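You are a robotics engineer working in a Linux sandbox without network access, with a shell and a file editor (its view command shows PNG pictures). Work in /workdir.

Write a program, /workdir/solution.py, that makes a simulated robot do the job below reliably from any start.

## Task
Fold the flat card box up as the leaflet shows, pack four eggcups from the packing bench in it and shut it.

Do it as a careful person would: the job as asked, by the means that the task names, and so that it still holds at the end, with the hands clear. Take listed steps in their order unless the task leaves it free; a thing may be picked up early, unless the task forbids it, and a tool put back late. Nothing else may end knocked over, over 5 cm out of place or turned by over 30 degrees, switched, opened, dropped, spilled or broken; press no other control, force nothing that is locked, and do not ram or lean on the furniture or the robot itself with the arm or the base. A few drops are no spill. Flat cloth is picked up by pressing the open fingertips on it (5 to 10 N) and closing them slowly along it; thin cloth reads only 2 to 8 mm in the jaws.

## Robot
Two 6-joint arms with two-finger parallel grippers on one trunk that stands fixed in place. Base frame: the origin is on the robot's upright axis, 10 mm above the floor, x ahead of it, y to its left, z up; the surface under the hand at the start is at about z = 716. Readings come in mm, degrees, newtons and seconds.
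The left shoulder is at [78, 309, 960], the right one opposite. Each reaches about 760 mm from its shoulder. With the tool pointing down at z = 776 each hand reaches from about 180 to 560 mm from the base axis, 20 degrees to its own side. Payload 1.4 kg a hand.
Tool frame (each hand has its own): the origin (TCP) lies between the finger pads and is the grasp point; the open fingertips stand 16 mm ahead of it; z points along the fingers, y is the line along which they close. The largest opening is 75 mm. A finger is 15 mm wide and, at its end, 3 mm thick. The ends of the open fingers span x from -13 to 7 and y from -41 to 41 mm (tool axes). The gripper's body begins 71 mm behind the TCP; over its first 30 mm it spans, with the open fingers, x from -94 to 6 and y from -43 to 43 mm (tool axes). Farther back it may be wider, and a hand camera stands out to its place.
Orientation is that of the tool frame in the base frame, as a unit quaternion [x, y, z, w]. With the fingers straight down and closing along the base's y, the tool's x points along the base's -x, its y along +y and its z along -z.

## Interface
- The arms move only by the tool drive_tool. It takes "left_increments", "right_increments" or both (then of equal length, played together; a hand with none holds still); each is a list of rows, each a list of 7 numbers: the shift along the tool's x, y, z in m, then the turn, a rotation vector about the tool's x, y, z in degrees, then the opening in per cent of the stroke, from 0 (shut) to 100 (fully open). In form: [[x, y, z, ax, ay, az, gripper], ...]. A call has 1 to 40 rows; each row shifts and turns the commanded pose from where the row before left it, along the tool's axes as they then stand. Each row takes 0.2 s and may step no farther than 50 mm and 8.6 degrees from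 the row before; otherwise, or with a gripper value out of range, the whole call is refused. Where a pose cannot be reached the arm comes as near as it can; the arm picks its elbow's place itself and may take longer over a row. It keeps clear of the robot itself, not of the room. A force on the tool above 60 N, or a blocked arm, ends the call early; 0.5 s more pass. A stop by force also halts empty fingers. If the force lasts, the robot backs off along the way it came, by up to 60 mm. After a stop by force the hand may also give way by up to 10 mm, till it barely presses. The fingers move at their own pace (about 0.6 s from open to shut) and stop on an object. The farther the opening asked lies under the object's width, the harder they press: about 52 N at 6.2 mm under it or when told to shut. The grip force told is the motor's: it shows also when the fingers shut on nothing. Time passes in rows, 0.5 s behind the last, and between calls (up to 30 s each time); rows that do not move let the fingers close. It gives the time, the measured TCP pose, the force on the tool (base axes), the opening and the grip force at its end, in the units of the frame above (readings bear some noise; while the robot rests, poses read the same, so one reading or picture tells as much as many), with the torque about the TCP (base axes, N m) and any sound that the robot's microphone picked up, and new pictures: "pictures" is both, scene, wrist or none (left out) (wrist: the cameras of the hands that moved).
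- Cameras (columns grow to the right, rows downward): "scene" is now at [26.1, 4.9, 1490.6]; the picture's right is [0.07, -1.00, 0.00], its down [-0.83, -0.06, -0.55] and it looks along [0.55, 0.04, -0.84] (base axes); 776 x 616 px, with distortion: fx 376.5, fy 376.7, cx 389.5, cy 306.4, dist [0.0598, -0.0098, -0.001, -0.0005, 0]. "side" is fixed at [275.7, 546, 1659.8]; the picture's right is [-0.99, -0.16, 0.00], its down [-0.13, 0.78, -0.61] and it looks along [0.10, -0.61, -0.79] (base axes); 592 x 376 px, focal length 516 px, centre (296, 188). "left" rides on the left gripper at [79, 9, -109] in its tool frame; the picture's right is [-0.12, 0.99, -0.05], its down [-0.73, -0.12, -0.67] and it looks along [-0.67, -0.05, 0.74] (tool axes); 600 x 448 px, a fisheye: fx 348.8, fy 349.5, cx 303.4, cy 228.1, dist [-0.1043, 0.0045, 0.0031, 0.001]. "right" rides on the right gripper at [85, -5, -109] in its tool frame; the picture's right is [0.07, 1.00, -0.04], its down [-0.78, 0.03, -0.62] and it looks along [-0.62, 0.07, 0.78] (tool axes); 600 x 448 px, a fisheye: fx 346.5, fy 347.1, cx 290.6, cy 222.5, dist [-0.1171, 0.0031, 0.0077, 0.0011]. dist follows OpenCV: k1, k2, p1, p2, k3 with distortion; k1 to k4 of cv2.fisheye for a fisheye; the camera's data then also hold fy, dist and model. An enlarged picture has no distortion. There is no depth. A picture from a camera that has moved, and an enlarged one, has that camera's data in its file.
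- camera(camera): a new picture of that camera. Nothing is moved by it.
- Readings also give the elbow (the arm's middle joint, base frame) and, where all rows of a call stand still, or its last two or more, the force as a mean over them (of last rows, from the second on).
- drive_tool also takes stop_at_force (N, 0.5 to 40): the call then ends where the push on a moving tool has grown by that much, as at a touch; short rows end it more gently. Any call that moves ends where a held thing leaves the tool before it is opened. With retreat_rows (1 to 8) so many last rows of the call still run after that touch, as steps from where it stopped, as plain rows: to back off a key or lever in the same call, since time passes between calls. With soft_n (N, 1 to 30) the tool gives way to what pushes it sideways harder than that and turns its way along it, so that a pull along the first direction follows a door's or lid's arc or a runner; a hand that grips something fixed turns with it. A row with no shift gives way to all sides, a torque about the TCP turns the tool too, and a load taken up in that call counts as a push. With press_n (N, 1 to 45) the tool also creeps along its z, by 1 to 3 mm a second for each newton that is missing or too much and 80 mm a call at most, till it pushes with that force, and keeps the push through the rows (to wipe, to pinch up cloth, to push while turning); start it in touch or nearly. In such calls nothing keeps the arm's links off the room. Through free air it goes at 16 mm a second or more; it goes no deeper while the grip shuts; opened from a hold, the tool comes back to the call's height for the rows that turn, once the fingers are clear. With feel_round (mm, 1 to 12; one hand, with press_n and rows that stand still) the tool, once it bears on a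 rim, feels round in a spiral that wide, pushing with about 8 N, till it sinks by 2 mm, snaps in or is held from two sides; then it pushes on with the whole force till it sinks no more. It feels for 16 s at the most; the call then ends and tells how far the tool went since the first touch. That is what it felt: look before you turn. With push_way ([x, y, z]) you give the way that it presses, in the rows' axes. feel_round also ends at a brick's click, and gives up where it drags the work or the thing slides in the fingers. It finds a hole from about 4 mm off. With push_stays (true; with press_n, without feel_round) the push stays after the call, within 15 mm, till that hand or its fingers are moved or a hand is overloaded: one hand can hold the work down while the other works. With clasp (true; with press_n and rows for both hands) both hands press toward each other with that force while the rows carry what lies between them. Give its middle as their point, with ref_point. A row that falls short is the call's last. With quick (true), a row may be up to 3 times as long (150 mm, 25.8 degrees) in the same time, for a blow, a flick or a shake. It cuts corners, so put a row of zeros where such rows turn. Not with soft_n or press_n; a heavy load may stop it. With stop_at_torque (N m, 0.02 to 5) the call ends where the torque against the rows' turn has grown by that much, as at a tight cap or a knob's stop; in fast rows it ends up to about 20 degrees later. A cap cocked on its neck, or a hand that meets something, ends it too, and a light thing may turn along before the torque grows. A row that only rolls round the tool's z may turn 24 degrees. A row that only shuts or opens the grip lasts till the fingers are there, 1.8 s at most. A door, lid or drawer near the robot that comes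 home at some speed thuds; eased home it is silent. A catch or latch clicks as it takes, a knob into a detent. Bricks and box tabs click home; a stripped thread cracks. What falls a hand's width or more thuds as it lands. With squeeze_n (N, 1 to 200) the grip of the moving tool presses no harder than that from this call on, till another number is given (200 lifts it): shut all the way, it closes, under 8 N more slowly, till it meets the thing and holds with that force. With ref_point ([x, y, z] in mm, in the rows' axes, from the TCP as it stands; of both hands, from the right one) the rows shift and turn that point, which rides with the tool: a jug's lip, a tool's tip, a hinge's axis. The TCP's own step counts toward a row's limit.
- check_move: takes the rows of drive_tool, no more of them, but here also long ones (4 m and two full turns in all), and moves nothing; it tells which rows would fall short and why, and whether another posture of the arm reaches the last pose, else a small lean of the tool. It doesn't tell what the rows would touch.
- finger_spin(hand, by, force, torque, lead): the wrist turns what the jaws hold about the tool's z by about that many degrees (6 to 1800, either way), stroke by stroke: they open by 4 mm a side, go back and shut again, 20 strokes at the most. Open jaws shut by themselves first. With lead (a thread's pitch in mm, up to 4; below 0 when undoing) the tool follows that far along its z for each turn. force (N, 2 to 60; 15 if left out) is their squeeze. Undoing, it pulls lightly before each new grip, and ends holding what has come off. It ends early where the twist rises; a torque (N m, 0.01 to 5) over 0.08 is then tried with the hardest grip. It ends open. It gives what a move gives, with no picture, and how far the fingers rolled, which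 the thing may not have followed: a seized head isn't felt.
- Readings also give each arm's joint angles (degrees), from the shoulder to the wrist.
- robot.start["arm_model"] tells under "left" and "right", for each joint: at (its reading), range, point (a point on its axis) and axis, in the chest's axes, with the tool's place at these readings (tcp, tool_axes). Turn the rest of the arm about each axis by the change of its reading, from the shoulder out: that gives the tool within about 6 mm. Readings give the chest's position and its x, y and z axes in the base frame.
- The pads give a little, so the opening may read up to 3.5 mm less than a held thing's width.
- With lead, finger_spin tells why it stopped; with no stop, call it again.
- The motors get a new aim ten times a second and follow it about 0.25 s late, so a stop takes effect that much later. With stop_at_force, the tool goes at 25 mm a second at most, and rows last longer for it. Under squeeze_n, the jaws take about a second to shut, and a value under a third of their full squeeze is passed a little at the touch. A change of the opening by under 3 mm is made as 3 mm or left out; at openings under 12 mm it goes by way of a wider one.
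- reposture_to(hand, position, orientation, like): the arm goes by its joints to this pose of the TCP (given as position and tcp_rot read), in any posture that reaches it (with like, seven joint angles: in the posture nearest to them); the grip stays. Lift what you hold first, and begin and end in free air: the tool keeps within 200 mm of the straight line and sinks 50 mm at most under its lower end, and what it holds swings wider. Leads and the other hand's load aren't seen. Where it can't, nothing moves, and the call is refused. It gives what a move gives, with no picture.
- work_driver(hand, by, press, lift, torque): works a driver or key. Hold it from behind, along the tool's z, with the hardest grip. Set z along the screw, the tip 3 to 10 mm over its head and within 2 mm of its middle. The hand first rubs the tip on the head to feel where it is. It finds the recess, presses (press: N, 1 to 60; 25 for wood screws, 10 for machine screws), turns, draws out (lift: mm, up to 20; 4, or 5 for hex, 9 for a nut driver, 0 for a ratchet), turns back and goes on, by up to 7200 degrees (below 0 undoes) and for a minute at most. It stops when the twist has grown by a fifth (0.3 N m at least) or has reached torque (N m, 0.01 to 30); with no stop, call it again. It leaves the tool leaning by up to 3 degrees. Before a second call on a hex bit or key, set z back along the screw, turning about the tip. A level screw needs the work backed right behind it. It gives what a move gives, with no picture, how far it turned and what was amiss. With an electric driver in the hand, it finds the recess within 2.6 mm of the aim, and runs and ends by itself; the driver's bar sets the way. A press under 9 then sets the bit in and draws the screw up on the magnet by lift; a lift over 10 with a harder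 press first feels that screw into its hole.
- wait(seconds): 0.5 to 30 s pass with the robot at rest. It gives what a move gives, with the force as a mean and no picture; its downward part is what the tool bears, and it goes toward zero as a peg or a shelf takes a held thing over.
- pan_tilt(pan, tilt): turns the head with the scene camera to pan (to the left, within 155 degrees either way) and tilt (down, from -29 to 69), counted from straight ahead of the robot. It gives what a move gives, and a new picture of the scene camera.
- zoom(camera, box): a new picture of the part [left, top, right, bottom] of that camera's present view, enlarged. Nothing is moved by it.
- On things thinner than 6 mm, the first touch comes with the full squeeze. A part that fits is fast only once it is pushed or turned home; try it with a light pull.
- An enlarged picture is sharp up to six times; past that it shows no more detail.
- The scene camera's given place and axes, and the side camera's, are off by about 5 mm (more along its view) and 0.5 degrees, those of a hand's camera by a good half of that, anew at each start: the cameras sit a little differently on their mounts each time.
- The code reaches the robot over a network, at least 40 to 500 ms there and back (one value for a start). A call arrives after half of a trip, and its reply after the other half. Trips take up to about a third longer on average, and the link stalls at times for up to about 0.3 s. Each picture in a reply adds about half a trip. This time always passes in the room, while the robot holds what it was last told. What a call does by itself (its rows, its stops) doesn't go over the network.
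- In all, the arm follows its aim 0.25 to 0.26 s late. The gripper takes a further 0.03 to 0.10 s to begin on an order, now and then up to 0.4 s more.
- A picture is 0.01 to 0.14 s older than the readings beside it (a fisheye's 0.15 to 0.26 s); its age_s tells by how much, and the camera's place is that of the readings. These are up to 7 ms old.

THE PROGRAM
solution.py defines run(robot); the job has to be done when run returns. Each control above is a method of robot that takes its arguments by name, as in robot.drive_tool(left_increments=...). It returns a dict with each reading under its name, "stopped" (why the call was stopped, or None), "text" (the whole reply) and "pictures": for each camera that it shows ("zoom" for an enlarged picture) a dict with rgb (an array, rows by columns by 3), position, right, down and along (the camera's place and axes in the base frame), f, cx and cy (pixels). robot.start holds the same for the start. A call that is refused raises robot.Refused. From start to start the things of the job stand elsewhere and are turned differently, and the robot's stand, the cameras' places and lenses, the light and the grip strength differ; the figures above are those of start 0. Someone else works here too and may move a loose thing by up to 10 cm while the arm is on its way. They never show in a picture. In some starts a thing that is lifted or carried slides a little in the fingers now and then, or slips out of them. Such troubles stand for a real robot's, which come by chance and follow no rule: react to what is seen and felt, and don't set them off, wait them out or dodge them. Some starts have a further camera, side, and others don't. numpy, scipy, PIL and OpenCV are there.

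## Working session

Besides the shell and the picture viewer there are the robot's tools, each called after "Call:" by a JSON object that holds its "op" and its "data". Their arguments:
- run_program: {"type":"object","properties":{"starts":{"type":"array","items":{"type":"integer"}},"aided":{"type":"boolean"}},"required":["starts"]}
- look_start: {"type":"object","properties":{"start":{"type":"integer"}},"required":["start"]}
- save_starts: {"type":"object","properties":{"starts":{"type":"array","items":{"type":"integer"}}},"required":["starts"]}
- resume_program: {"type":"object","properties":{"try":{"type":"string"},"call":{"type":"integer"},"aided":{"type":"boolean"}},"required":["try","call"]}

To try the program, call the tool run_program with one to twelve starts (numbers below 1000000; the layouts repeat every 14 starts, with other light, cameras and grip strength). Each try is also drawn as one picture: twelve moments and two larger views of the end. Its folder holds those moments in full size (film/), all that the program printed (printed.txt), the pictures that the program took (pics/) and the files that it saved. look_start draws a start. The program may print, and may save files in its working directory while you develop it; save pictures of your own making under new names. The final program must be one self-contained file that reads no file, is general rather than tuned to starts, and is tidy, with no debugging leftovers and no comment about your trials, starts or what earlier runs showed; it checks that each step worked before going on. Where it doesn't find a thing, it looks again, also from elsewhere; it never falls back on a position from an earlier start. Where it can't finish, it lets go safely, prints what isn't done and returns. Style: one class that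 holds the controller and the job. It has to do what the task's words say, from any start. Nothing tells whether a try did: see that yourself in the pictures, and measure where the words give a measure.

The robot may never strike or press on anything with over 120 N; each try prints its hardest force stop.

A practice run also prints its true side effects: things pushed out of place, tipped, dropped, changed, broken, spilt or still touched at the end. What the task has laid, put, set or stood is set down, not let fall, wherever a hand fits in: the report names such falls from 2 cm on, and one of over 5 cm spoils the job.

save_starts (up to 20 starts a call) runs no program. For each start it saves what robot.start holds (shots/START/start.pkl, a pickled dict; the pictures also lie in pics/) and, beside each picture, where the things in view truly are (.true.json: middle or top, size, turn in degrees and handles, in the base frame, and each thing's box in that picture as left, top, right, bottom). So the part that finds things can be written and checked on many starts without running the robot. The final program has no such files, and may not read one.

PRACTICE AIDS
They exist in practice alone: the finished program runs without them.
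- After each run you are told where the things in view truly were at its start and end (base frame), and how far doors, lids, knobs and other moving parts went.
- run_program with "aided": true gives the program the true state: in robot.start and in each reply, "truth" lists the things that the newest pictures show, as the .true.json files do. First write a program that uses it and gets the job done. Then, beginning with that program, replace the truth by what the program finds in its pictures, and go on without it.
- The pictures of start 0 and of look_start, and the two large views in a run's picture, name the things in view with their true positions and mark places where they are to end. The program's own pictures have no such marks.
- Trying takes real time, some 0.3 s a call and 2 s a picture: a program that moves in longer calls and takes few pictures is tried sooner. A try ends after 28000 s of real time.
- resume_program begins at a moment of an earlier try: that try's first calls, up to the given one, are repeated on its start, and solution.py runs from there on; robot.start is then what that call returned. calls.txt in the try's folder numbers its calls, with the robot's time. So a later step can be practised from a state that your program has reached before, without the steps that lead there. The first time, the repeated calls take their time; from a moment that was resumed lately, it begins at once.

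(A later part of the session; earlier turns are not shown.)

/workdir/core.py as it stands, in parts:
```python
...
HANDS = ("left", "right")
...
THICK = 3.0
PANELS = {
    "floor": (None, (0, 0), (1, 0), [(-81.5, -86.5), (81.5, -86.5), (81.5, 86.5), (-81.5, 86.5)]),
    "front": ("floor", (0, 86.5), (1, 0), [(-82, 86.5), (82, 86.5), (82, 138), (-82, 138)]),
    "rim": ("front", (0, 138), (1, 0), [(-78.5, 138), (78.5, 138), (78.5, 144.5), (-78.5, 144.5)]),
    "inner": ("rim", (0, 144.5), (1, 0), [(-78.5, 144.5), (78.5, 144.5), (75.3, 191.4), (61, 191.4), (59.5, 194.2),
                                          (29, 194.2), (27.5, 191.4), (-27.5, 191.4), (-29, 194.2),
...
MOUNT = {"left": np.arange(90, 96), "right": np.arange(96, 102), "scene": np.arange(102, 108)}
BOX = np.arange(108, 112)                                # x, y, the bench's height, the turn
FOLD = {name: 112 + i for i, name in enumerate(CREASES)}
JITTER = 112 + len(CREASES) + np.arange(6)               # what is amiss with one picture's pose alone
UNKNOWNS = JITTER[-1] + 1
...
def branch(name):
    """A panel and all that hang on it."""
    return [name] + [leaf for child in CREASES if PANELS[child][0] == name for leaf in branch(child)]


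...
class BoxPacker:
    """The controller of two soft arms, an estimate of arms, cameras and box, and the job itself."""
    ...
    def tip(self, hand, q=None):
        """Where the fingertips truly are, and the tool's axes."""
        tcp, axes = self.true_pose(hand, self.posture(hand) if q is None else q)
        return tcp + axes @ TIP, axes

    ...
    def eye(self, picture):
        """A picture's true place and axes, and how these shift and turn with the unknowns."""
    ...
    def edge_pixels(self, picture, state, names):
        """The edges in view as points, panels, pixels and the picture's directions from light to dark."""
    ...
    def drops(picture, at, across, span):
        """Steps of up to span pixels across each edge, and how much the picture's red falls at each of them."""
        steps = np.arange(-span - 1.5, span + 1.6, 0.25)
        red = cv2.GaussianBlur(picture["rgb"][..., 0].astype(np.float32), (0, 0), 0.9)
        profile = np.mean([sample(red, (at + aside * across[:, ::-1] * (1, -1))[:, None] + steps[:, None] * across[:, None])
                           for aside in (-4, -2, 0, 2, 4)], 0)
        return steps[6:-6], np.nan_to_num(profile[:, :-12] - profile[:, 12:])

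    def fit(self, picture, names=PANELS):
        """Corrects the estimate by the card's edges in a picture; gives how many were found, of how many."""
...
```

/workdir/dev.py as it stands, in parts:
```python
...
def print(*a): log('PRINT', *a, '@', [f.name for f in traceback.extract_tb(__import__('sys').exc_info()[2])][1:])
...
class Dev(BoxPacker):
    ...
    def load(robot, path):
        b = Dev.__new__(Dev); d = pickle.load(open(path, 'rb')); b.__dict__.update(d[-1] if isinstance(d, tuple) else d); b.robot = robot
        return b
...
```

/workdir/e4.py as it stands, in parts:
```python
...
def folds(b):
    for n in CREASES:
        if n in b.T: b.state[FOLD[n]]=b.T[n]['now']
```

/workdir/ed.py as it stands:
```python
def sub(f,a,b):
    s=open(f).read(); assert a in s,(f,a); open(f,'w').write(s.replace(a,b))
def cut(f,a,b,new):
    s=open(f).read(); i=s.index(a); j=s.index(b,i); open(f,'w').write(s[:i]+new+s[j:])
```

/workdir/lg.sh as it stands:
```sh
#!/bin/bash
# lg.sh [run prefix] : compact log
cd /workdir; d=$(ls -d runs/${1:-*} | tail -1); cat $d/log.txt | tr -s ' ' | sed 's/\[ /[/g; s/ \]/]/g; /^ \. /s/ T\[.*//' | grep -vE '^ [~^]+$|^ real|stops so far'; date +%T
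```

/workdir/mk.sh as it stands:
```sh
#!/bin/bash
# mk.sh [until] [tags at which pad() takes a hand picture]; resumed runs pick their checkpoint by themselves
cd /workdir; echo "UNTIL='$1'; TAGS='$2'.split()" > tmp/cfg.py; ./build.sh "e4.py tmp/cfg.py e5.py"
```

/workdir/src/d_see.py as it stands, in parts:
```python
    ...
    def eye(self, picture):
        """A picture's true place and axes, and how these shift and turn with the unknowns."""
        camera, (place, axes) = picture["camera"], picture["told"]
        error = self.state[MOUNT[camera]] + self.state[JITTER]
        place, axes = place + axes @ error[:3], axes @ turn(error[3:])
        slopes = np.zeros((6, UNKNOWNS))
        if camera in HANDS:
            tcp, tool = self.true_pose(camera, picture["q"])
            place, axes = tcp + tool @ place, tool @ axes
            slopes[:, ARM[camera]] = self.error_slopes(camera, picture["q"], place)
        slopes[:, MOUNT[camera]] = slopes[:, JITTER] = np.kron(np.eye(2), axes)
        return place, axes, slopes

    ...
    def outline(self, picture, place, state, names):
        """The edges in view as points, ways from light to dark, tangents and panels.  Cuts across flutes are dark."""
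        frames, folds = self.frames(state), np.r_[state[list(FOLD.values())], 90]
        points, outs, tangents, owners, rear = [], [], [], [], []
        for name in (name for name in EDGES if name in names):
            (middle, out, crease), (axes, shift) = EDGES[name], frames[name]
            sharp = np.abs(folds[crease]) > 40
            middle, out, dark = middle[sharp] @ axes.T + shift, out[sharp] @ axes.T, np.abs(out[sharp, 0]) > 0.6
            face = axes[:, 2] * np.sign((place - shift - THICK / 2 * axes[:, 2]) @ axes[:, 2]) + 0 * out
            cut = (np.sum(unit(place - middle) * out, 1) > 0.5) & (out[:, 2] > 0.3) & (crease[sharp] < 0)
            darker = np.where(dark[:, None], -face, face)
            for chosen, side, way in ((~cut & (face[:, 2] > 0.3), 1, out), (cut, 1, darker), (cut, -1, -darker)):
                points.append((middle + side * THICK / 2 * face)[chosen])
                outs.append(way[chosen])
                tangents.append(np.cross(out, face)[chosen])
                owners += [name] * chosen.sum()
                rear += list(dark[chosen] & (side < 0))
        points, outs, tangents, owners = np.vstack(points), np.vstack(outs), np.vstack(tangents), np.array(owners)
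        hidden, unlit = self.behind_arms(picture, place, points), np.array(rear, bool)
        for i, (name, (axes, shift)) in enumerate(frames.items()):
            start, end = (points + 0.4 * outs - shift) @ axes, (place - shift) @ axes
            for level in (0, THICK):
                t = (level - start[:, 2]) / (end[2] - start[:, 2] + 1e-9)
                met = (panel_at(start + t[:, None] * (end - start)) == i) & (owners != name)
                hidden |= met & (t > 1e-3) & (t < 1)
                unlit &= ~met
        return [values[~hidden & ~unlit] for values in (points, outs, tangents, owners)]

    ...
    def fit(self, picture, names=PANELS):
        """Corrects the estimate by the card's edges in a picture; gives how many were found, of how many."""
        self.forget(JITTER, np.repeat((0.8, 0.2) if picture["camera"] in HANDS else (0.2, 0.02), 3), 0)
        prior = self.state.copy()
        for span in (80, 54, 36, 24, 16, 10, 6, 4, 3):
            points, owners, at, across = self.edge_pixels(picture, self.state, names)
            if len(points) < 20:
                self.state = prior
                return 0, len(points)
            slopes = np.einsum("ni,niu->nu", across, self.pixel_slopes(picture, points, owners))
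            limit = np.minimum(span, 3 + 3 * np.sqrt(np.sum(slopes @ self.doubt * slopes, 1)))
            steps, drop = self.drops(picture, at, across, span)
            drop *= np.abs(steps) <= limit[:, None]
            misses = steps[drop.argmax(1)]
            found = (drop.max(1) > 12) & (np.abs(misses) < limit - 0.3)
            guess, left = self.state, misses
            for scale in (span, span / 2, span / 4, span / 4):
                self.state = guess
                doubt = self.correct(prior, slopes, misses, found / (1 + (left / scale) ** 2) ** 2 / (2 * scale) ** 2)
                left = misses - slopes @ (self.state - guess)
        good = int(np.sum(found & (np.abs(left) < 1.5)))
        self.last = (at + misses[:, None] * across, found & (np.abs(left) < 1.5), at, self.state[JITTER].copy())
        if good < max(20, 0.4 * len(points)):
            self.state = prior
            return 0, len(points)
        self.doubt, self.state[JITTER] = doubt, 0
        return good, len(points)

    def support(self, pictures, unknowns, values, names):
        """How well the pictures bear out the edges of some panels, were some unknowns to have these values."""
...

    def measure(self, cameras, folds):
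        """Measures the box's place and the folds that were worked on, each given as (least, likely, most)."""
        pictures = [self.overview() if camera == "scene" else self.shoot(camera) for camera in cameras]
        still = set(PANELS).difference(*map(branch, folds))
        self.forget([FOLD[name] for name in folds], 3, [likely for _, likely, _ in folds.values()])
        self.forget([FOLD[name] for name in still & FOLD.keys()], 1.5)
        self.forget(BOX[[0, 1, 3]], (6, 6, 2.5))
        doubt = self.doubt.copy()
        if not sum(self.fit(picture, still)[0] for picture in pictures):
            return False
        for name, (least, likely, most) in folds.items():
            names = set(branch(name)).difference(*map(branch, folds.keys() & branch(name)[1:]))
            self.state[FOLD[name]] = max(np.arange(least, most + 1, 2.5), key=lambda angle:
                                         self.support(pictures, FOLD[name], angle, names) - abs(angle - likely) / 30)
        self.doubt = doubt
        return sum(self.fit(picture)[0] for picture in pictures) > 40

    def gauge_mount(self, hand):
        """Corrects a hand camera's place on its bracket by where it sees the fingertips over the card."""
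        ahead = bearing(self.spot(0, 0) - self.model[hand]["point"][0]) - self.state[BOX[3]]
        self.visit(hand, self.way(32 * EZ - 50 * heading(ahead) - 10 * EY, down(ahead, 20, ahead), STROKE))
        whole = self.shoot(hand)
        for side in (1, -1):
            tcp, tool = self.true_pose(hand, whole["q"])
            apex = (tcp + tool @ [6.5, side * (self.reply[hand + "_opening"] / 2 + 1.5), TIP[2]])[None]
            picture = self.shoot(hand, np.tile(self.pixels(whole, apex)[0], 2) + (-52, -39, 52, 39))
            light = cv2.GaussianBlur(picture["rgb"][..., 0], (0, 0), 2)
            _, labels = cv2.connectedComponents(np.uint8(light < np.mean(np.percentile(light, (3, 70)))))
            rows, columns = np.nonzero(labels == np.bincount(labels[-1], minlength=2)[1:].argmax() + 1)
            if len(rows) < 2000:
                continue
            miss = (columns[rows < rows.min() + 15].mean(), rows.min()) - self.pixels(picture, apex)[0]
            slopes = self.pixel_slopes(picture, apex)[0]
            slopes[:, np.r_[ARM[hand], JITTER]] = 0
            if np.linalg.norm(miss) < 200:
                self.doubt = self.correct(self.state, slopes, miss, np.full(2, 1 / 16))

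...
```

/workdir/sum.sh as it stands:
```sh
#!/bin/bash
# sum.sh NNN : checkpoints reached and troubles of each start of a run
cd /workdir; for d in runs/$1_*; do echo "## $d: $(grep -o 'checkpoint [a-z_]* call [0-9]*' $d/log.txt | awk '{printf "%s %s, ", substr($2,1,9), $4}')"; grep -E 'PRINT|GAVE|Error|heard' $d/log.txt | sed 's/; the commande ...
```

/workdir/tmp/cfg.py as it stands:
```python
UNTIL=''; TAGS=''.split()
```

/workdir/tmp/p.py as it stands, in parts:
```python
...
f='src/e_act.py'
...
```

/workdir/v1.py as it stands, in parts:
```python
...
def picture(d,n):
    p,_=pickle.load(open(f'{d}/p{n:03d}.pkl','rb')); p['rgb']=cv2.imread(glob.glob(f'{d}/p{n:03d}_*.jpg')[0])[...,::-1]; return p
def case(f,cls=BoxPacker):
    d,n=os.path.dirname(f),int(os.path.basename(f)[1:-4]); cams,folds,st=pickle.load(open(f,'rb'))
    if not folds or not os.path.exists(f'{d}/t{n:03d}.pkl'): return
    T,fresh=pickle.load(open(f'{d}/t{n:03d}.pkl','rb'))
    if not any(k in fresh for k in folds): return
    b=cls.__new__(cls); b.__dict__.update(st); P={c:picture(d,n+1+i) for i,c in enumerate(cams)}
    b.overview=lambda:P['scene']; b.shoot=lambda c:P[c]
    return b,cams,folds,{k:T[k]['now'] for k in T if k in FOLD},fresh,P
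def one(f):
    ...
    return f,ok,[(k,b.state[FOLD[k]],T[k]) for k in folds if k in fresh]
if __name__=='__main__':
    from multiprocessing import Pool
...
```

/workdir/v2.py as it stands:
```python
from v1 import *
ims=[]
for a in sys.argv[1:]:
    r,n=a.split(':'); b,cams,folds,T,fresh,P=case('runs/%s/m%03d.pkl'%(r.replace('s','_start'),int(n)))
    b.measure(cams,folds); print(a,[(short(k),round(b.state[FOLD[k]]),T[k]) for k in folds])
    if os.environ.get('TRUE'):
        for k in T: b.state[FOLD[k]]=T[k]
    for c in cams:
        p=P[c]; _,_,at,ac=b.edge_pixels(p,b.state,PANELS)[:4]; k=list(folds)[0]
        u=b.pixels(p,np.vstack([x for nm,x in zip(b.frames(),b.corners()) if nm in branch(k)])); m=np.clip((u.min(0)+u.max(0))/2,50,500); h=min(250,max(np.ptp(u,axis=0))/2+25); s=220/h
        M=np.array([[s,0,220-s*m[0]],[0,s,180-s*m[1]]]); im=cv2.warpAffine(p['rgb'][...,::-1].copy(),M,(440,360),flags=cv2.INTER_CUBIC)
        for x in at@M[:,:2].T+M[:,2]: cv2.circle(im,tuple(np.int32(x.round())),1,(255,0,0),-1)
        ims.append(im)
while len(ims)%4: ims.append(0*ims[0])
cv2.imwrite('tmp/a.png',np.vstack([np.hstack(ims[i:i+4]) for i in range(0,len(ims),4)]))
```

```bash
cd /workdir; ./sum.sh 067 5; ./lg.sh 067_start1 | grep -v '^ \. .*pinched' | cut -c1-130 | sed -n '/checkpoint get_ready/,$p' | head -60
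```

```text
## runs/067_start1: get_ready 69, fetch_bla 158, gauge_arm 210, 
 2 folding the far side: the box is not where it was @ ['act', 'prise']
 1 trying to lift the blank's edges off the bench: the far side does not stay folded @ ['break_creases', 'break_crease', 'fold']
 4 folding the far side: the box is not where it was @ ['act', 'prise']
 1 trying to lift the blank's edges off the bench: the far side does not stay folded @ ['break_creases', 'break_crease', 'fold']
 4 folding the far side: the box is not where it was @ ['act', 'prise']
## runs/067_start10: get_ready 77, fetch_bla 159, gauge_arm 211, break_cre 324, raise_sid 395, tuck_ears 468, 
 3 trying to raise the front wall and roll the inner wall into its slots: the tabs have not clicked into their slots @ ['fold_front']
 1 GAVE UP fold_front
## runs/067_start13: get_ready 69, fetch_bla 134, gauge_arm 186, break_cre 286, raise_sid 348, tuck_ears 401, 
 3 trying to raise the front wall and roll the inner wall into its slots: the front does not stay folded @ ['fold_front', 'fold']
 1 GAVE UP fold_front
## runs/067_start4: get_ready 79, fetch_bla 139, gauge_arm 191, break_cre 355, raise_sid 418, tuck_ears 483, fold_fron 559, 
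 1 trying to raise the front wall and roll the inner wall into its slots: the tabs have not clicked into their slots @ ['fold_front']
 1 >> 555 heard: click, click
 3 trying to fold the back wall: the back does not stay folded @ ['fold_back', 'lift_lid', 'fold']
 1 GAVE UP fold_back
## runs/067_start5: get_ready 89, fetch_bla 136, gauge_arm 188, 
 2 trying to lift the blank's edges off the bench: the inner does not stay folded @ ['break_creases', 'break_crease', 'fold']
 2 folding the near wing: the box is not where it was @ ['act', 'prise']
 1 folding the near wing: right hand out of reach, approached as far as the arm can @ ['act', 'prise', 'move', 'play', 'play']
 1 folding the near wing: stopped in row 10 (right hand): the force on the tool passed its limit at 79 N (the readings are from after the stop) @ ['act', 'prise', 'move', '
 1 trying to lift the blank's edges off the bench: the near wing does not stay folded @ ['break_creases', 'break_crease', 'fold']
## runs/067_start7: get_ready 69, fetch_bla 118, gauge_arm 170, break_cre 256, raise_sid 296, tuck_ears 349, fold_fron 409, fold_back 432, fold_lid 602, 
 1 trying to raise the front wall and roll the inner wall into its slots: the tabs have not clicked into their slots @ ['fold_front']
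 1 >> 405 heard: click, click
 2 trying to fold the lid's wings and flap: the box is not to be seen @ ['fold_lid', 'fold', 'look', 'seek_box']
 1 folding the back: left hand out of reach, approached as far as the arm can @ ['pin', 'hold', 'move', 'play', 'play']
 1 trying to raise the back wall: left hand out of reach, approached as far as the arm can @ ['lift_lid', 'fold', 'let_go', 'retire', 'rise', 'move', 'play', 'play']
== checkpoint get_ready call 69 t 134.7 T[502 -292 727 -2 t0] 
 edges [(9, 316), (-84, -345)] home [398. -5. 0.]
73 LOOK r132/132 [508.7 -286. -2.3] err [6.7 5.8 -0.3] 
 . 77 a 28 u 51.3 v -0 z 24.1 Fu -4.5 Fv 0.3 Fz -34.5 g 59.8 19
 . 81 a 38 u 46.0 v -0 z 30.7 Fu -4.3 Fv 0.3 Fz -26.8 g 47.2 15
84 LOOK s174/183 r231/247 [506.9 -285.7 -1.3] err [5.9 4.5 0.] NS=17(19) 
88 LOOK s336/341 [506.5 -285.7 -1.4] err [5.2 4.5 0.1] 
92 LOOK s251/260 [506.6 -285.8 -1.4] err [5.6 4.4 -0.] 
 . 96 torque 145 u -43.9 v 19 z 41.7 Fu 0.1 Fv -0.1 Fz -0.4 g 50.0 0
 . 97 bent u -44.0 v 19 z 40.5 Fu -0.1 Fv -0.1 Fz -0.6 g 50.0 0
 . 98 off u 32.0 v 14 z 22.6 Fu 0.1 Fv 0.1 Fz -0.3 g 50.0 0
101 LOOK s82/87 r175/178 [522.3 -286.1 4.2] err [2.9 4.1 -0.] NS=20(21) 
107 LOOK s328/341 [522.4 -286.1 4.1] err [3.1 4.1 -0.2] 
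111 LOOK s253/259 [522.4 -286.1 4.1] err [3. 4.1 -0.2] 
 . 115 torque 145 u -4.3 v 22 z 38.4 Fu -4.1 Fv -1.3 Fz -1.5 g 50.4 2
 . 116 bent u -6.1 v 22 z 38.4 Fu -4.1 Fv -1.3 Fz -1.8 g 50.4 2
 . 117 off u 34.1 v 17 z 22.1 Fu -0.3 Fv -0.2 Fz 1.7 g 50.0 0
120 LOOK s0/117 r0/143 [522.4 -286.1 4.1] err [-17.8 3.9 -7.9] NS=57(36) LOST
125 LOOK s0/253 [522.4 -286.1 4.1] err [-17.5 3.9 -7.9] NS=57(36) LOST
128 LOOK s309/338 [543. -285.7 12.1] err [3.1 4.3 0.1] NS=35(36) 
130 LOOK s309/339 [543. -285.8 12.1] err [3.2 4.2 0.1] 
134 LOOK s243/257 [542.9 -285.7 12.1] err [2.9 4.3 0.1] 
 . 138 torque 145 u -5.3 v -8 z 35.5 Fu -3.5 Fv -0.1 Fz -0.1 g 50.4 2
 . 139 bent u -6.0 v -7 z 34.5 Fu -3.4 Fv -0.2 Fz 0.7 g 50.4 2
 . 140 off u 32.9 v -9 z 23.4 Fu -0.2 Fv -0.3 Fz -0.2 g 50.0 0
143 LOOK s167/175 r135/162 [547.1 -286.7 13.8] err [2.7 4.1 0.] NS=47(49) 
148 drag [398. -5. 0.]
157 LOOK s301/336 [407. -10.3 -2.4] err [4. 1.7 -0.4] NS=48() 
== checkpoint fetch_blank call 158 t 370.4 T[403 -12 727 -2 t0] FFE=1.4? NS=49.3?
 mount right [0.6 -3.3 5.8 0. -0.1 0.]
183 cal r183/248 r189/244 r139/192 r132/146 r95/96 r114/149 r107/134 r109/170 r164/225 r215/255 [406.6 -10.2 729.3 -2.4] T[403 -12
 mount left [-1. -2.1 4.6 0.1 0.1 -0.1]
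210 cal l105/209 l199/256 l74/137 l112/135 l94/127 l170/223 l201/236 l140/180 l108/119 l148/255 [406.8 -9.7 729.4 -2.5] T[403 -12 
== checkpoint gauge_arms call 210 t 451.5 T[403 -12 727 -2 t0] NS=49.3
215 LOOK l122/137 [408. -9.8 -2.4] err [4.6 1.8 0.] 
 . 219 a 28 u 50.2 v 5 z 25.0 Fu -4.9 Fv 0.1 Fz -34.6 g 50.6 19
 . 223 a 50 u 37.0 v 2 z 37.3 Fu -4.5 Fv 0.0 Fz -23.5 g 45.2 15
226 LOOK s250/283 l118/224 [406.1 -14. -2.6] err [3.3 1.6 -0.1] inner=18(22) 
232 LOOK r109/152 [403.5 -14.6 -2.8] err [0.7 1. -0.2] 
 . 236 a 28 u -8.5 v -8 z 1.0 Fu -5.1 Fv -1.1 Fz -34.3 g 0.4 0
 . 240 a 50 u 34.6 v -1 z 36.1 Fu -6.5 Fv 0.3 Fz -20.4 g 47.0 15
243 LOOK s169/201 r110/205 [394.9 -14.4 -2.6] err [3.7 2. -0.1] FS=14(21) 
249 LOOK r85/137 [390.9 -13.5 -2.5] err [-0.3 2.9 0.1] 
 . 253 a 28 u 44.3 v 16 z 17.1 Fu -7.6 Fv 1.1 Fz -29.6 g 43.7 24
 . 257 a 50 u -0.5 v 27 z 6.9 Fu -3.6 Fv -1.1 Fz -21.6 g 2.3 22
260 LOOK s156/203 r0/206 [386.3 -16.7 -2.3] err [3.3 1.9 -0.1] FS=-1(67) 
266 LOOK r0/147 [386.3 -16.7 -2.3] err [3.3 1.9 -0.1] FS=-1(67) LOST
PRINT While folding the far side: the box is not where it was @ ['act', 'prise']
270 LOOK s162/200 r0/206 [386. -16.7 -2.2] err [3. 1.9 -0.] FS=-1(67) 
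276 LOOK r0/152 [386. -16.7 -2.2] err [3. 1.9 -0.] FS=-1(67) LOST
PRINT While folding the far side: the box is not where it was @ ['act', 'prise']
280 LOOK s161/198 r0/205 [385.7 -16.7 -2.2] err [2.7 1.9 0.] FS=-1(67) 
PRINT While trying to lift the blank's edges off the bench: the far side does not stay folded @ ['break_creases', 'break_crease', 
286 LOOK r0/147 [385.7 -16.7 -2.2] err [2.7 1.9 0.] FS=-1(67) LOST
PRINT While folding the far side: the box is not where it was @ ['act', 'prise']
290 LOOK s157/200 r0/207 [385.6 -16.6 -2.2] err [2.6 2. 0.1] FS=-2(67) 
296 LOOK r0/138 [385.6 -16.6 -2.2] err [2.6 2. 0.1] FS=-2(67) LOST
PRINT While folding the far side: the box is not where it was @ ['act', 'prise']
300 LOOK s162/203 r0/203 [385.6 -16.7 -2.2] err [2.6 1.9 0.] FS=-2(67) 
306 LOOK r0/146 [385.6 -16.7 -2.2] err [2.6 1.9 0.] FS=-2(67) LOST
```

```bash
cd /workdir && ./py v2.py 067s1:226 067s1:243; ./py v1.py 067 | cut -c1-2500
```

```text
067s1:226 [('inner', 18, 21.8)]
067s1:243 [('FS', 14, 21.2)]
067s1:120 LOST NS=57(36) | 067s1:125 LOST NS=57(36) | 067s1:243 FS=14(21) | 067s1:260 FS=-1(67) | 067s1:270 FS=-1(67) | 067s1:280 FS=-1(67) | 067s1:290 FS=-2(67) | 067s1:300 FS=-2(67) | 067s1:310 FS=-2(67) | 067s1:320 FS=-2(67) | 067s1:330 FS=-1(67) | 067s1:340 FS=2(67) | 067s1:350 FS=-2(67) | 067s1:360 FS=-2(67) | 067s10:111 LOST NS=57(31) | 067s10:288 flap=15(22) | 067s10:455 NFE=2(86) | 067s10:486 front=33(43) | 067s10:524 front=46(52) inner=10(72) | 067s13:201 inner=15(23) | 067s13:218 inner=46(53) | 067s13:408 inner=45(53) | 067s13:417 inner=43(53) | 067s13:426 inner=45(53) | 067s13:435 inner=45(53) | 067s13:453 inner=46(53) | 067s13:462 inner=41(53) | 067s13:471 inner=38(53) | 067s13:480 inner=41(53) | 067s13:498 inner=41(53) | 067s13:507 inner=38(53) | 067s13:516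 inner=45(53) | 067s13:525 inner=40(53) | 067s4:268 flap=11(20) | 067s4:285 flap=15(30) | 067s4:302 flap=15(68) | 067s4:319 flap=15(69) | 067s4:490 inner=16(23) | 067s4:501 inner=42(50) | 067s5:220 inner=15(53) | 067s5:237 inner=0(58) | 067s5:254 inner=48(60) | 067s5:271 inner=48(60) | 067s5:288 inner=48(60) | 067s5:305 inner=40(60) | 067s5:322 inner=44(60) | 067s5:349 inner=43(61) | 067s5:366 inner=44(60) | 067s5:383 inner=40(61) | 067s5:400 inner=45(60) | 067s5:434 FW=12(22) | 067s5:451 FW=26(35) | 067s5:485 flap=18(66) | 067s7:220 FW=13(27) | 067s7:237 flap=18(27) | 067s7:367 inner=40(49) | 067s7:489 LOST NW=95(28) | 067s7:492 LOST NW=95(28) | 067s7:523 LOST NW=95(27) | 067s7:556 LOST NW=95(26) | 067s7:592 LOST flap=58(26)
144 cases 65s NS n27 -0.6±2.0 inner n37 -10.7±6.8 FS n32 -3.8±5.0 FW n8 -4.1±3.7 flap n10 -9.8±7.0 NW n9 -1.6±1.6 FFE n10 0.5±2.0 FBE n10 -0.1±0.2 NFE n9 1.7±2.5 NBE n8 -0.2±0.3 front n19 2.5±2.0 back n13 1.8±0.1
```

View /workdir/tmp/a.png

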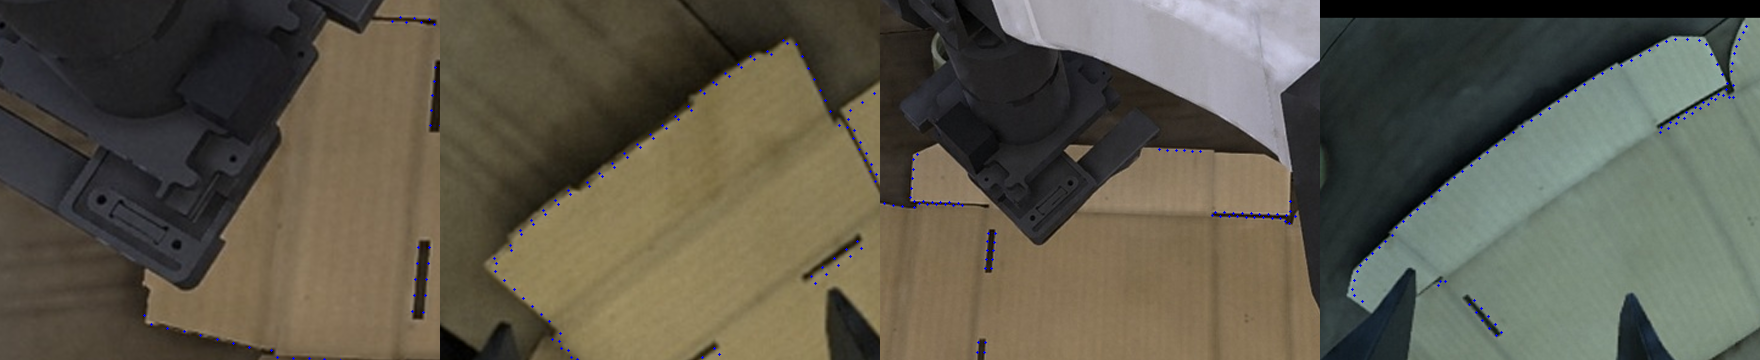

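```bash
cd /workdir && cat > v4.py <<'E'
"""free-pose fit of every hand picture after gauge_arms: residual at the fingertips"""
from v1 import *
class F(BoxPacker):
    loose=False
    def forget(b,u,s,v=None):
        if b.loose and u is JITTER: s=np.repeat((5,2.),3)
        BoxPacker.forget(b,u,s,v)
def go(f):
    d,n=os.path.dirname(f),int(os.path.basename(f)[1:-4]); cams,folds,st=pickle.load(open(f,'rb'))
    if len(cams)<2: return
    T,fresh=pickle.load(open(f'{d}/t{n:03d}.pkl','rb')); b=F.__new__(F); b.__dict__.update(st)
    if b.doubt[0,0]>1e-4: return
    P=[picture(d,n+1+i) for i in range(2)]
    for k in T:
        if k in FOLD: b.forget([FOLD[k]],0.3,T[k]['now'])
    b.forget(BOX[[0,1,3]],(6,6,2.5)); r0=b.fit(P[0]); b.forget(BOX,0); b.loose=True; r=b.fit(P[1])
    if not r[0] or not r0[0]: return
    j=b.last[3]; pl,ax,_=b.eye(P[1]); h=cams[1]; tip,A=b.tip(h,P[1]['q']); e=ax@j[:3]+np.cross(np.radians(ax@j[3:]),tip-pl)
    return '%s %s %3d%% tip %s rot %s q %s'%(f[5:-4].replace('_start','s'),h[0],100*r[0]/r[1],e,ax@j[3:],P[1]['q'].round().astype(int))
if __name__=='__main__':
    from multiprocessing import Pool
    for a in sys.argv[1:]:
        R=[r for r in Pool(2).map(go,sorted(glob.glob(f'runs/{a}/m*.pkl'))) if r]; seen=set()
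        for r in R:
            k=tuple(np.round(np.array(r.split('q [')[1][:-1].split(),float)/25))
            if k not in seen: seen.add(k); print(' '.join(r.split()).replace('[ ','['))
E
./py v4.py 067_start1 067_start7 067_start13
```

```text
067s1/m226 l 61% tip [0.7 -1.9 0.7] rot [-0.2 0.1 0. ] q [28 14 117 40 89 -90]
067s1/m243 r 66% tip [-3. -0. -1.4] rot [-0.1 0.1 0. ] q [42 55 53 70 97 -93]
067s1/m270 r 61% tip [-3.2 0.3 -1. ] rot [-0. 0. 0.1] q [44 50 63 66 98 -93]
067s7/m186 l 83% tip [0.4 -1.7 0.4] rot [-0.2 0.1 0.1] q [28 13 118 40 90 -94]
067s7/m203 r 90% tip [-3.9 -1.1 -1.6] rot [0. 0.3 0.1] q [45 57 47 71 99 -94]
067s7/m220 r 84% tip [-3. 0.3 -1.8] rot [0. 0.6 -0.3] q [18 38 78 64 88 -100]
067s7/m237 r 81% tip [-2.4 0.7 -0.9] rot [-0. 0.3 -0.1] q [5 18 109 53 89 -98]
067s7/m254 r 91% tip [2.2 -0.8 -1.8] rot [0.1 -0.1 -0.2] q [18 15 113 52 89 16]
067s7/m273 r 69% tip [-3.3 -0.9 -1.2] rot [-0.2 0.3 0.1] q [32 49 58 66 77 -106]
067s7/m294 r 86% tip [1. -2.3 -0.4] rot [0.2 -0.1 0. ] q [43 36 81 62 88 40]
067s7/m305 r 89% tip [-2.1 -2.2 -1.6] rot [-0.3 0.3 -0.2] q [2 39 88 49 65 75]
067s7/m316 r 68% tip [-0. -2.8 -0.9] rot [-0.3 -0.2 0. ] q [5 13 127 41 65 64]
067s7/m336 l 72% tip [-0.1 -2.1 -1.8] rot [-0.1 0.3 -0. ] q [42 45 78 55 112 -84]
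067s7/m356 l 49% tip [-0. 1.8 -1.9] rot [0.2 0.2 -0.3] q [6 30 103 47 65 76]
067s7/m430 r 87% tip [-2. 0.2 -2.8] rot [-0.1 0. -0.4] q [45 17 121 41 111 -77]
067s13/m201 l 68% tip [-0.1 -0.9 0.6] rot [-0.1 0.2 0.2] q [30 11 120 37 91 -96]
067s13/m218 l 65% tip [0.1 -0.7 -0.7] rot [-0.2 0.1 0.1] q [30 11 119 38 91 -96]
067s13/m235 r 65% tip [-3.4 -0.1 -1.8] rot [-0.1 0.1 0.2] q [44 54 53 68 100 -89]
067s13/m252 r 77% tip [-2.1 0.2 -1.9] rot [-0. 0.4 -0.4] q [17 37 80 63 89 -94]
067s13/m269 r 61% tip [-1.2 0.1 0.1] rot [0. 0.6 -0.4] q [4 15 112 52 90 -93]
067s13/m284 r 92% tip [1.9 -3. -0.3] rot [-0.1 0.1 -0.1] q [2 7 124 46 78 31]
067s13/m305 r 53% tip [-2.8 -2. 0.5] rot [-0.1 -0.1 0.3] q [32 47 62 64 79 -100]
067s13/m325 r 47% tip [-2.4 -1.2 -0.8] rot [-0.2 0.1 0.2] q [33 43 70 61 79 -100]
067s13/m346 r 79% tip [1.1 -2.2 -0.3] rot [0.2 -0.2 -0. ] q [44 35 83 61 89 46]
067s13/m357 r 60% tip [-1.7 -2.8 -2. ] rot [-0.1 0.5 0.1] q [1 39 87 49 65 81]
067s13/m368 r 73% tip [-0.5 -2.6 -1.9] rot [-0.4 -0.4 -0.1] q [4 12 128 41 66 68]
067s13/m388 l 49% tip [-1.5 0.5 -4.9] rot [-0.4 -0.1 0.2] q [44 46 76 54 113 -86]
067s13/m399 l 54% tip [1.2 3.6 -2.1] rot [0.3 -0.4 -0.3] q [8 16 123 42 65 67]
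067s13/m408 l 48% tip [-1.7 -1.8 -2. ] rot [-0.2 0.3 0.1] q [53 28 105 44 113 -81]
067s13/m453 l 50% tip [0.2 2. -1.1] rot [0.7 -0. 0.1] q [7 28 105 44 66 74]
```

```bash
cd /workdir && cat > v5.py <<'E'
from v4 import *
ims=[]
for a in sys.argv[1:]:
    r,n=a.split(':'); b,cams,folds,T,fresh,P=case('runs/%s/m%03d.pkl'%(r.replace('s','_start'),int(n)),F)
    for k in T: b.forget([FOLD[k]],0.3,T[k])
    k=list(folds)[0]; still=set(PANELS)-set(branch(k))
    b.forget(BOX[[0,1,3]],(6,6,2.5)); b.fit(P['scene'],still); b.forget(BOX,0); b.loose=True; p=P[cams[1]]; print(a,b.fit(p,still),b.last[3],T[k]); b.state[JITTER]=b.last[3]
    s=1.4; im=cv2.resize(p['rgb'][...,::-1],None,fx=s,fy=s,interpolation=cv2.INTER_CUBIC)
    for x in b.edge_pixels(p,b.state,PANELS)[2]: cv2.circle(im,tuple(np.int32(((x+.5)*s-.5).round())),1,(0,0,255),-1)
    ims.append(im[:520])
cv2.imwrite('tmp/a.png',np.hstack(ims))
E
./py v5.py 067s13:235 067s13:218
```

```text
067s13:235 (61, 120) [ 1.4  0.7  2.3 -0.1  0.2  0. ] 26.4
067s13:218 (142, 193) [ 0.9  0.5  0.7 -0.1  0.  -0.2] 53.3
```

View /workdir/tmp/a.png

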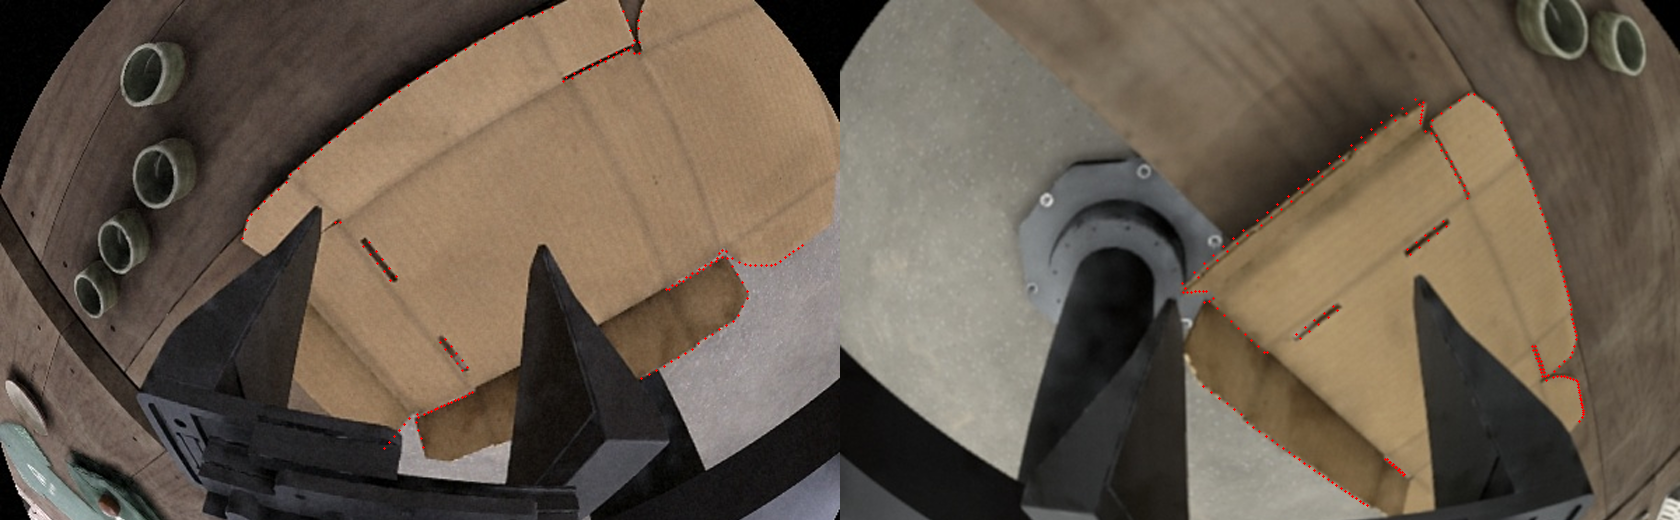

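```bash
cd /workdir && cat > v6.py <<'E'
"""batch calibration on all hand pictures of a run: free poses first, then least squares with extra terms"""
from v4 import *
from scipy.optimize import least_squares
def pose(f):
    d,n=os.path.dirname(f),int(os.path.basename(f)[1:4]); p=picture(d,n)
    if p.get('model')!='fisheye': return
    b=F.__new__(F); b.__dict__.update(pickle.load(open(f'{d}/p{n:03d}.pkl','rb'))[1]); kind='cal'
    ck=pickle.load(open(d+'/ck_gauge_arms.pkl','rb')); n0=pickle.load(open(d+'/ck_fetch_blank.pkl','rb'))['ncall']
    if n<n0: return
    b.state[:BOX[0]]=ck['state'][:BOX[0]]; b.state[BOX[2]]=ck['state'][BOX[2]]
    if n<=ck['ncall']: b.state=ck['state'].copy()
    b.forget(np.arange(UNKNOWNS),0)
    if n>ck['ncall']:
        if not os.path.exists(f'{d}/t{n-2:03d}.pkl') or not glob.glob(f'{d}/p{n-1:03d}_scene.jpg'): return
        T,fresh=pickle.load(open(f'{d}/t{n-2:03d}.pkl','rb')); kind='view'
        for k in T:
            if k in FOLD: b.state[FOLD[k]]=T[k]['now']
        if b.state[FOLD['far side']]>75: return
        b.forget(BOX[[0,1,3]],(6,6,2.5))
        if not b.fit(picture(d,n-1))[0]: return
        b.forget(BOX,0)
    p['f']*=K; p['fy']*=K; b.loose=True; r=b.fit(p)
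    if not r[0]: return
    b.state[JITTER]=b.last[3]; at=b.edge_pixels(p,b.state,PANELS); st,dr=b.drops(p,at[2],at[3],3); m=st[dr.argmax(1)][dr.max(1)>25]
    return kind,p['camera'],b.last[3],np.median(np.abs(m)),np.median(m),r
from multiprocessing import Pool
for a in sys.argv[1:]:
  for K in (0.99,1,1.01,1.02):
    R=[r for r in Pool(2).map(pose,sorted(glob.glob(f'runs/{a}/p*_[lr]*.jpg'))) if r]; o=[a,K]
    for h in HANDS:
        o.append('| %s mad %.2f bias %.2f'%(h[0],np.mean([r[3] for r in R if r[1]==h]),np.mean([r[4] for r in R if r[1]==h])))
        for kind in ('cal','view'):
            J=np.array([r[2] for r in R if r[:2]==(kind,h)])
            if len(J): o+=[J.mean(0)[:3]]+([J.std(0)[:3]] if kind=='cal' else [])
    print(*o)
E
./py v6.py 067_start7 067_start13 067_start4 | tr -s ' '
```

```text
067_start7 0.99 | l mad 0.27 bias 0.00 [0.1 0.4 2.4] [1.4 0.7 0.8] [1.8 1.3 3.7] | r mad 0.23 bias 0.00 [0.9 0.3 2.5] [1.5 1.1 0.8] [ 2.1 -0.9 5.4]
067_start7 1 | l mad 0.25 bias 0.00 [ 0.2 0.2 -0.1] [1. 0.5 0.8] [0.8 0.9 0.6] | r mad 0.23 bias 0.00 [0.3 0.2 0.1] [1.1 0.8 0.7] [ 1.6 -0.7 2.2]
067_start7 1.01 | l mad 0.25 bias -0.06 [ 0.3 0.1 -2.6] [1.1 0.7 0.8] [-0.4 0.6 -2.3] | r mad 0.23 bias -0.03 [-0.2 0. -2.5] [1.1 0.8 0.7] [ 1. -0.2 -0.8]
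067_start7 1.02 | l mad 0.29 bias -0.10 [ 0.5 0. -5. ] [1.5 1.1 1. ] [-1.7 0.5 -5.2] | r mad 0.29 bias -0.10 [-0.6 -0. -4.6] [1.5 1. 0.8] [ 0.7 0.1 -4. ]
067_start13 0.99 | l mad 0.25 bias 0.00 [0.4 0.1 2.5] [1.4 0.9 0.6] [1.5 0.9 2. ] | r mad 0.24 bias 0.00 [ 0.2 -0.1 2.5] [0.8 0.9 0.8] [ 1.1 -0.2 4.8]
067_start13 1 | l mad 0.25 bias 0.00 [0.3 0.1 0.1] [1. 0.7 0.7] [0.2 0.2 0.5] | r mad 0.23 bias 0.00 [0.1 0. 0.1] [0.8 0.9 0.7] [0.6 0.3 1.9]
067_start13 1.01 | l mad 0.25 bias 0.00 [ 0.1 0.2 -2.1] [0.9 0.9 0.9] [-1.1 -0.4 -1.9] | r mad 0.21 bias -0.02 [-0.2 0.1 -2.2] [1. 1. 0.8] [ 0.2 0.4 -1. ]
067_start13 1.02 | l mad 0.27 bias -0.03 [ 0.2 0.1 -4.1] [1.6 1.2 1.4] [-2.6 -0.8 -4.4] | r mad 0.23 bias -0.03 [-0.4 0. -4.2] [1.4 1.4 1. ] [-0.5 0.8 -3.6]
067_start4 0.99 | l mad 0.25 bias 0.00 [0.3 0.1 2.2] [1.3 0.8 0.9] [-1. 1.3 2.9] | r mad 0.28 bias -0.03 [1. 0.5 2.5] [1.2 0.8 1.1] [ 1. -0.9 5.3]
067_start4 1 | l mad 0.25 bias -0.01 [ 0.4 0.2 -0.2] [1. 0.5 0.8] [-2.1 0.2 0.1] | r mad 0.27 bias -0.04 [0.4 0.3 0.1] [0.9 0.8 0.9] [ 0.8 -1.3 2.3]
067_start4 1.01 | l mad 0.25 bias -0.06 [ 0.5 0.3 -2.6] [1.2 1. 0.8] [-2.9 -1.3 -2.7] | r mad 0.25 bias -0.04 [-0.2 0.1 -2.3] [0.9 0.8 0.8] [ 0.5 -1.4 -0.6]
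067_start4 1.02 | l mad 0.27 bias -0.08 [ 0.8 0.2 -4.7] [1.4 1.4 0.8] [-3.9 -2.7 -5.6] | r mad 0.26 bias -0.09 [-0.9 -0. -4.3] [1.5 0.8 1.2] [ 0.2 -1.6 -3.7]
```

```bash
cd /workdir && grep -h mount runs/067*/log.txt | tr -s ' ' | awk 'NR%3!=1' | tr -d '[]' | awk '{printf "%s %s %s %s; ", $2,$3,$4,$5}'; echo; cat > tmp/p.py <<'E'
from ed import *
import re
f='src/d_see.py'
cut(f,'    def measure(','    def gauge_mount(','''    def measure(self, pictures, folds):
        """Measures the box's place and the folds that were worked on, which are given with their likely angles."""
        still = set(PANELS).difference(*map(branch, folds))
        self.forget([FOLD[name] for name in folds], 4, list(folds.values()))
        self.forget([FOLD[name] for name in FOLD if name not in folds], 1.5)
        self.forget(BOX[[0, 1, 3]], (8, 8, 3))
        doubt = self.doubt.copy()
        if not sum(self.fit(picture, still)[0] for picture in pictures):
            return False
        for name, likely in folds.items():
            names = set(branch(name)).difference(*map(branch, folds.keys() & branch(name)[1:]))
            self.state[FOLD[name]] = max(np.arange(-60 if "ear" in name else 0, 111, 2.5), key=lambda angle:
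                                         self.support(pictures, FOLD[name], angle, names) - abs(angle - likely) / 15)
        self.doubt = doubt
        return sum(self.fit(picture)[0] for picture in pictures) > 40

''')
sub(f,'(0.8, 0.2) if picture','(1.5, 0.3) if picture')
sub(f,'''        error = self.state[MOUNT[camera]] + self.state[JITTER]
''','''        error = self.state[MOUNT[camera]] + picture.get("jitter", self.state[JITTER])
''')
sub(f,'''        prior = self.state.copy()
        for span''','''        prior = self.state.copy()
        picture.pop("jitter", None)
        for span''')
sub(f,'''        self.doubt, self.state[JITTER] = doubt, 0
''','''        self.doubt, picture["jitter"], self.state[JITTER] = doubt, self.state[JITTER], 0
''')
sub('v1.py','''    b.overview=lambda:P['scene']; b.shoot=lambda c:P[c]
    return b,cams,folds,''','''    folds={k:v[1] if isinstance(v,tuple) else v for k,v in folds.items()}; m=b.measure; b.measure=lambda c,f:m([P[x] for x in c],f)
    return b,cams,folds,''')
E
./py tmp/p.py; ./mk.sh; ./py v1.py 067 065_start4 058| cut -c1-2500
```

```text
right 0.6 -3.3 5.8; left -1. -2.1 4.6; right -1.8 -2. 2.7; left -3. 2. -0.4; right -1.4 1.9 4.2; left -2.6 -1.8 0.8; right 0.7 -1.6 5.2; left -0.1 2.7 0.1; right 2.1 -3.6 0.7; left 0.5 -1.2 7.9; right 1.9 -0. 0.1; left -2.7 -0.7 -4.3; 
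058s4:189 FW=41(21) | 058s4:272 FFE=-20(-14) | 058s4:346 inner=34(21) | 058s4:358 inner=60(49) | 058s4:439 flap=69(60) | 065s4:316 flap=14(21) | 065s4:479 NFE=93(86) | 065s4:499 inner=57(49) | 065s4:660 LOST FW=95(17) | 065s4:690 FW=7(16) | 065s4:718 LOST FW=95(52) | 067s1:143 NS=63(49) | 067s10:111 LOST NS=57(31) | 067s10:486 front=98(43) inner=8(50) | 067s10:524 inner=98(72) | 067s13:269 flap=19(26) | 067s13:408 inner=43(53) | 067s13:417 inner=43(53) | 067s13:426 inner=45(53) | 067s13:435 inner=44(53) | 067s13:453 inner=46(53) | 067s13:462 inner=46(53) | 067s13:471 inner=39(53) | 067s13:480 inner=41(53) | 067s13:498 inner=39(53) | 067s13:507 inner=38(53) | 067s13:516 inner=45(53) | 067s13:525 inner=41(53) | 067s4:490 inner=17(23) | 067s4:501 inner=42(50) | 067s5:220 inner=67(53) | 067s5:383 inner=69(61) | 067s5:400 inner=68(60) | 067s7:220 FW=17(27) | 067s7:237 flap=17(27) | 067s7:367 inner=68(49) | 067s7:489 LOST NW=95(28) | 067s7:492 LOST NW=95(28) | 067s7:523 LOST NW=95(27) | 067s7:556 LOST NW=95(26) | 067s7:592 LOST flap=58(26)
192 cases 111s inner n44 1.2±9.8 FS n46 -1.0±0.8 FW n16 -0.5±2.9 NS n37 0.3±3.0 NW n12 -1.8±1.3 flap n14 -2.4±4.5 FFE n14 -0.5±5.5 FBE n14 -0.1±0.4 NFE n13 2.2±1.9 NBE n12 -0.4±0.9 front n23 2.7±2.2 back n15 1.7±0.2
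```

```bash
cd /workdir && cat > tmp/p.py <<'E'
from ed import *
f='src/d_see.py'
sub(f,'''            darker = np.where(dark[:, None], -face, face)
            for chosen, side, way in ((~cut & (face[:, 2] > 0.3), 1, out), (cut, 1, darker), (cut, -1, -darker)):
                points.append((middle + side * THICK / 2 * face)[chosen])''','''            for chosen, side, way in ((~cut & (face[:, 2] > 0.3), 1, out), (cut, 1, -face), (cut, -1, face)):
                points.append((middle + side * THICK / 2 * face * (dark | ~cut)[:, None])[chosen])''')
E
./py tmp/p.py; ./mk.sh; ./py v2.py 067s7:220 067s7:237 067s13:471 067s10:486 067s1:143 067s7:367
```

```text
067s7:220 [('FW', 17, 27.1)]
067s7:237 [('flap', 18, 27.4)]
067s13:471 [('front', 4, -0.0), ('inner', 39, 53.3)]
067s10:486 [('front', 75, 43.4), ('inner', 35, 49.7)]
067s1:143 [('NS', 63, 49.3)]
067s7:367 [('front', 47, 44.0), ('inner', 43, 49.0)]
```

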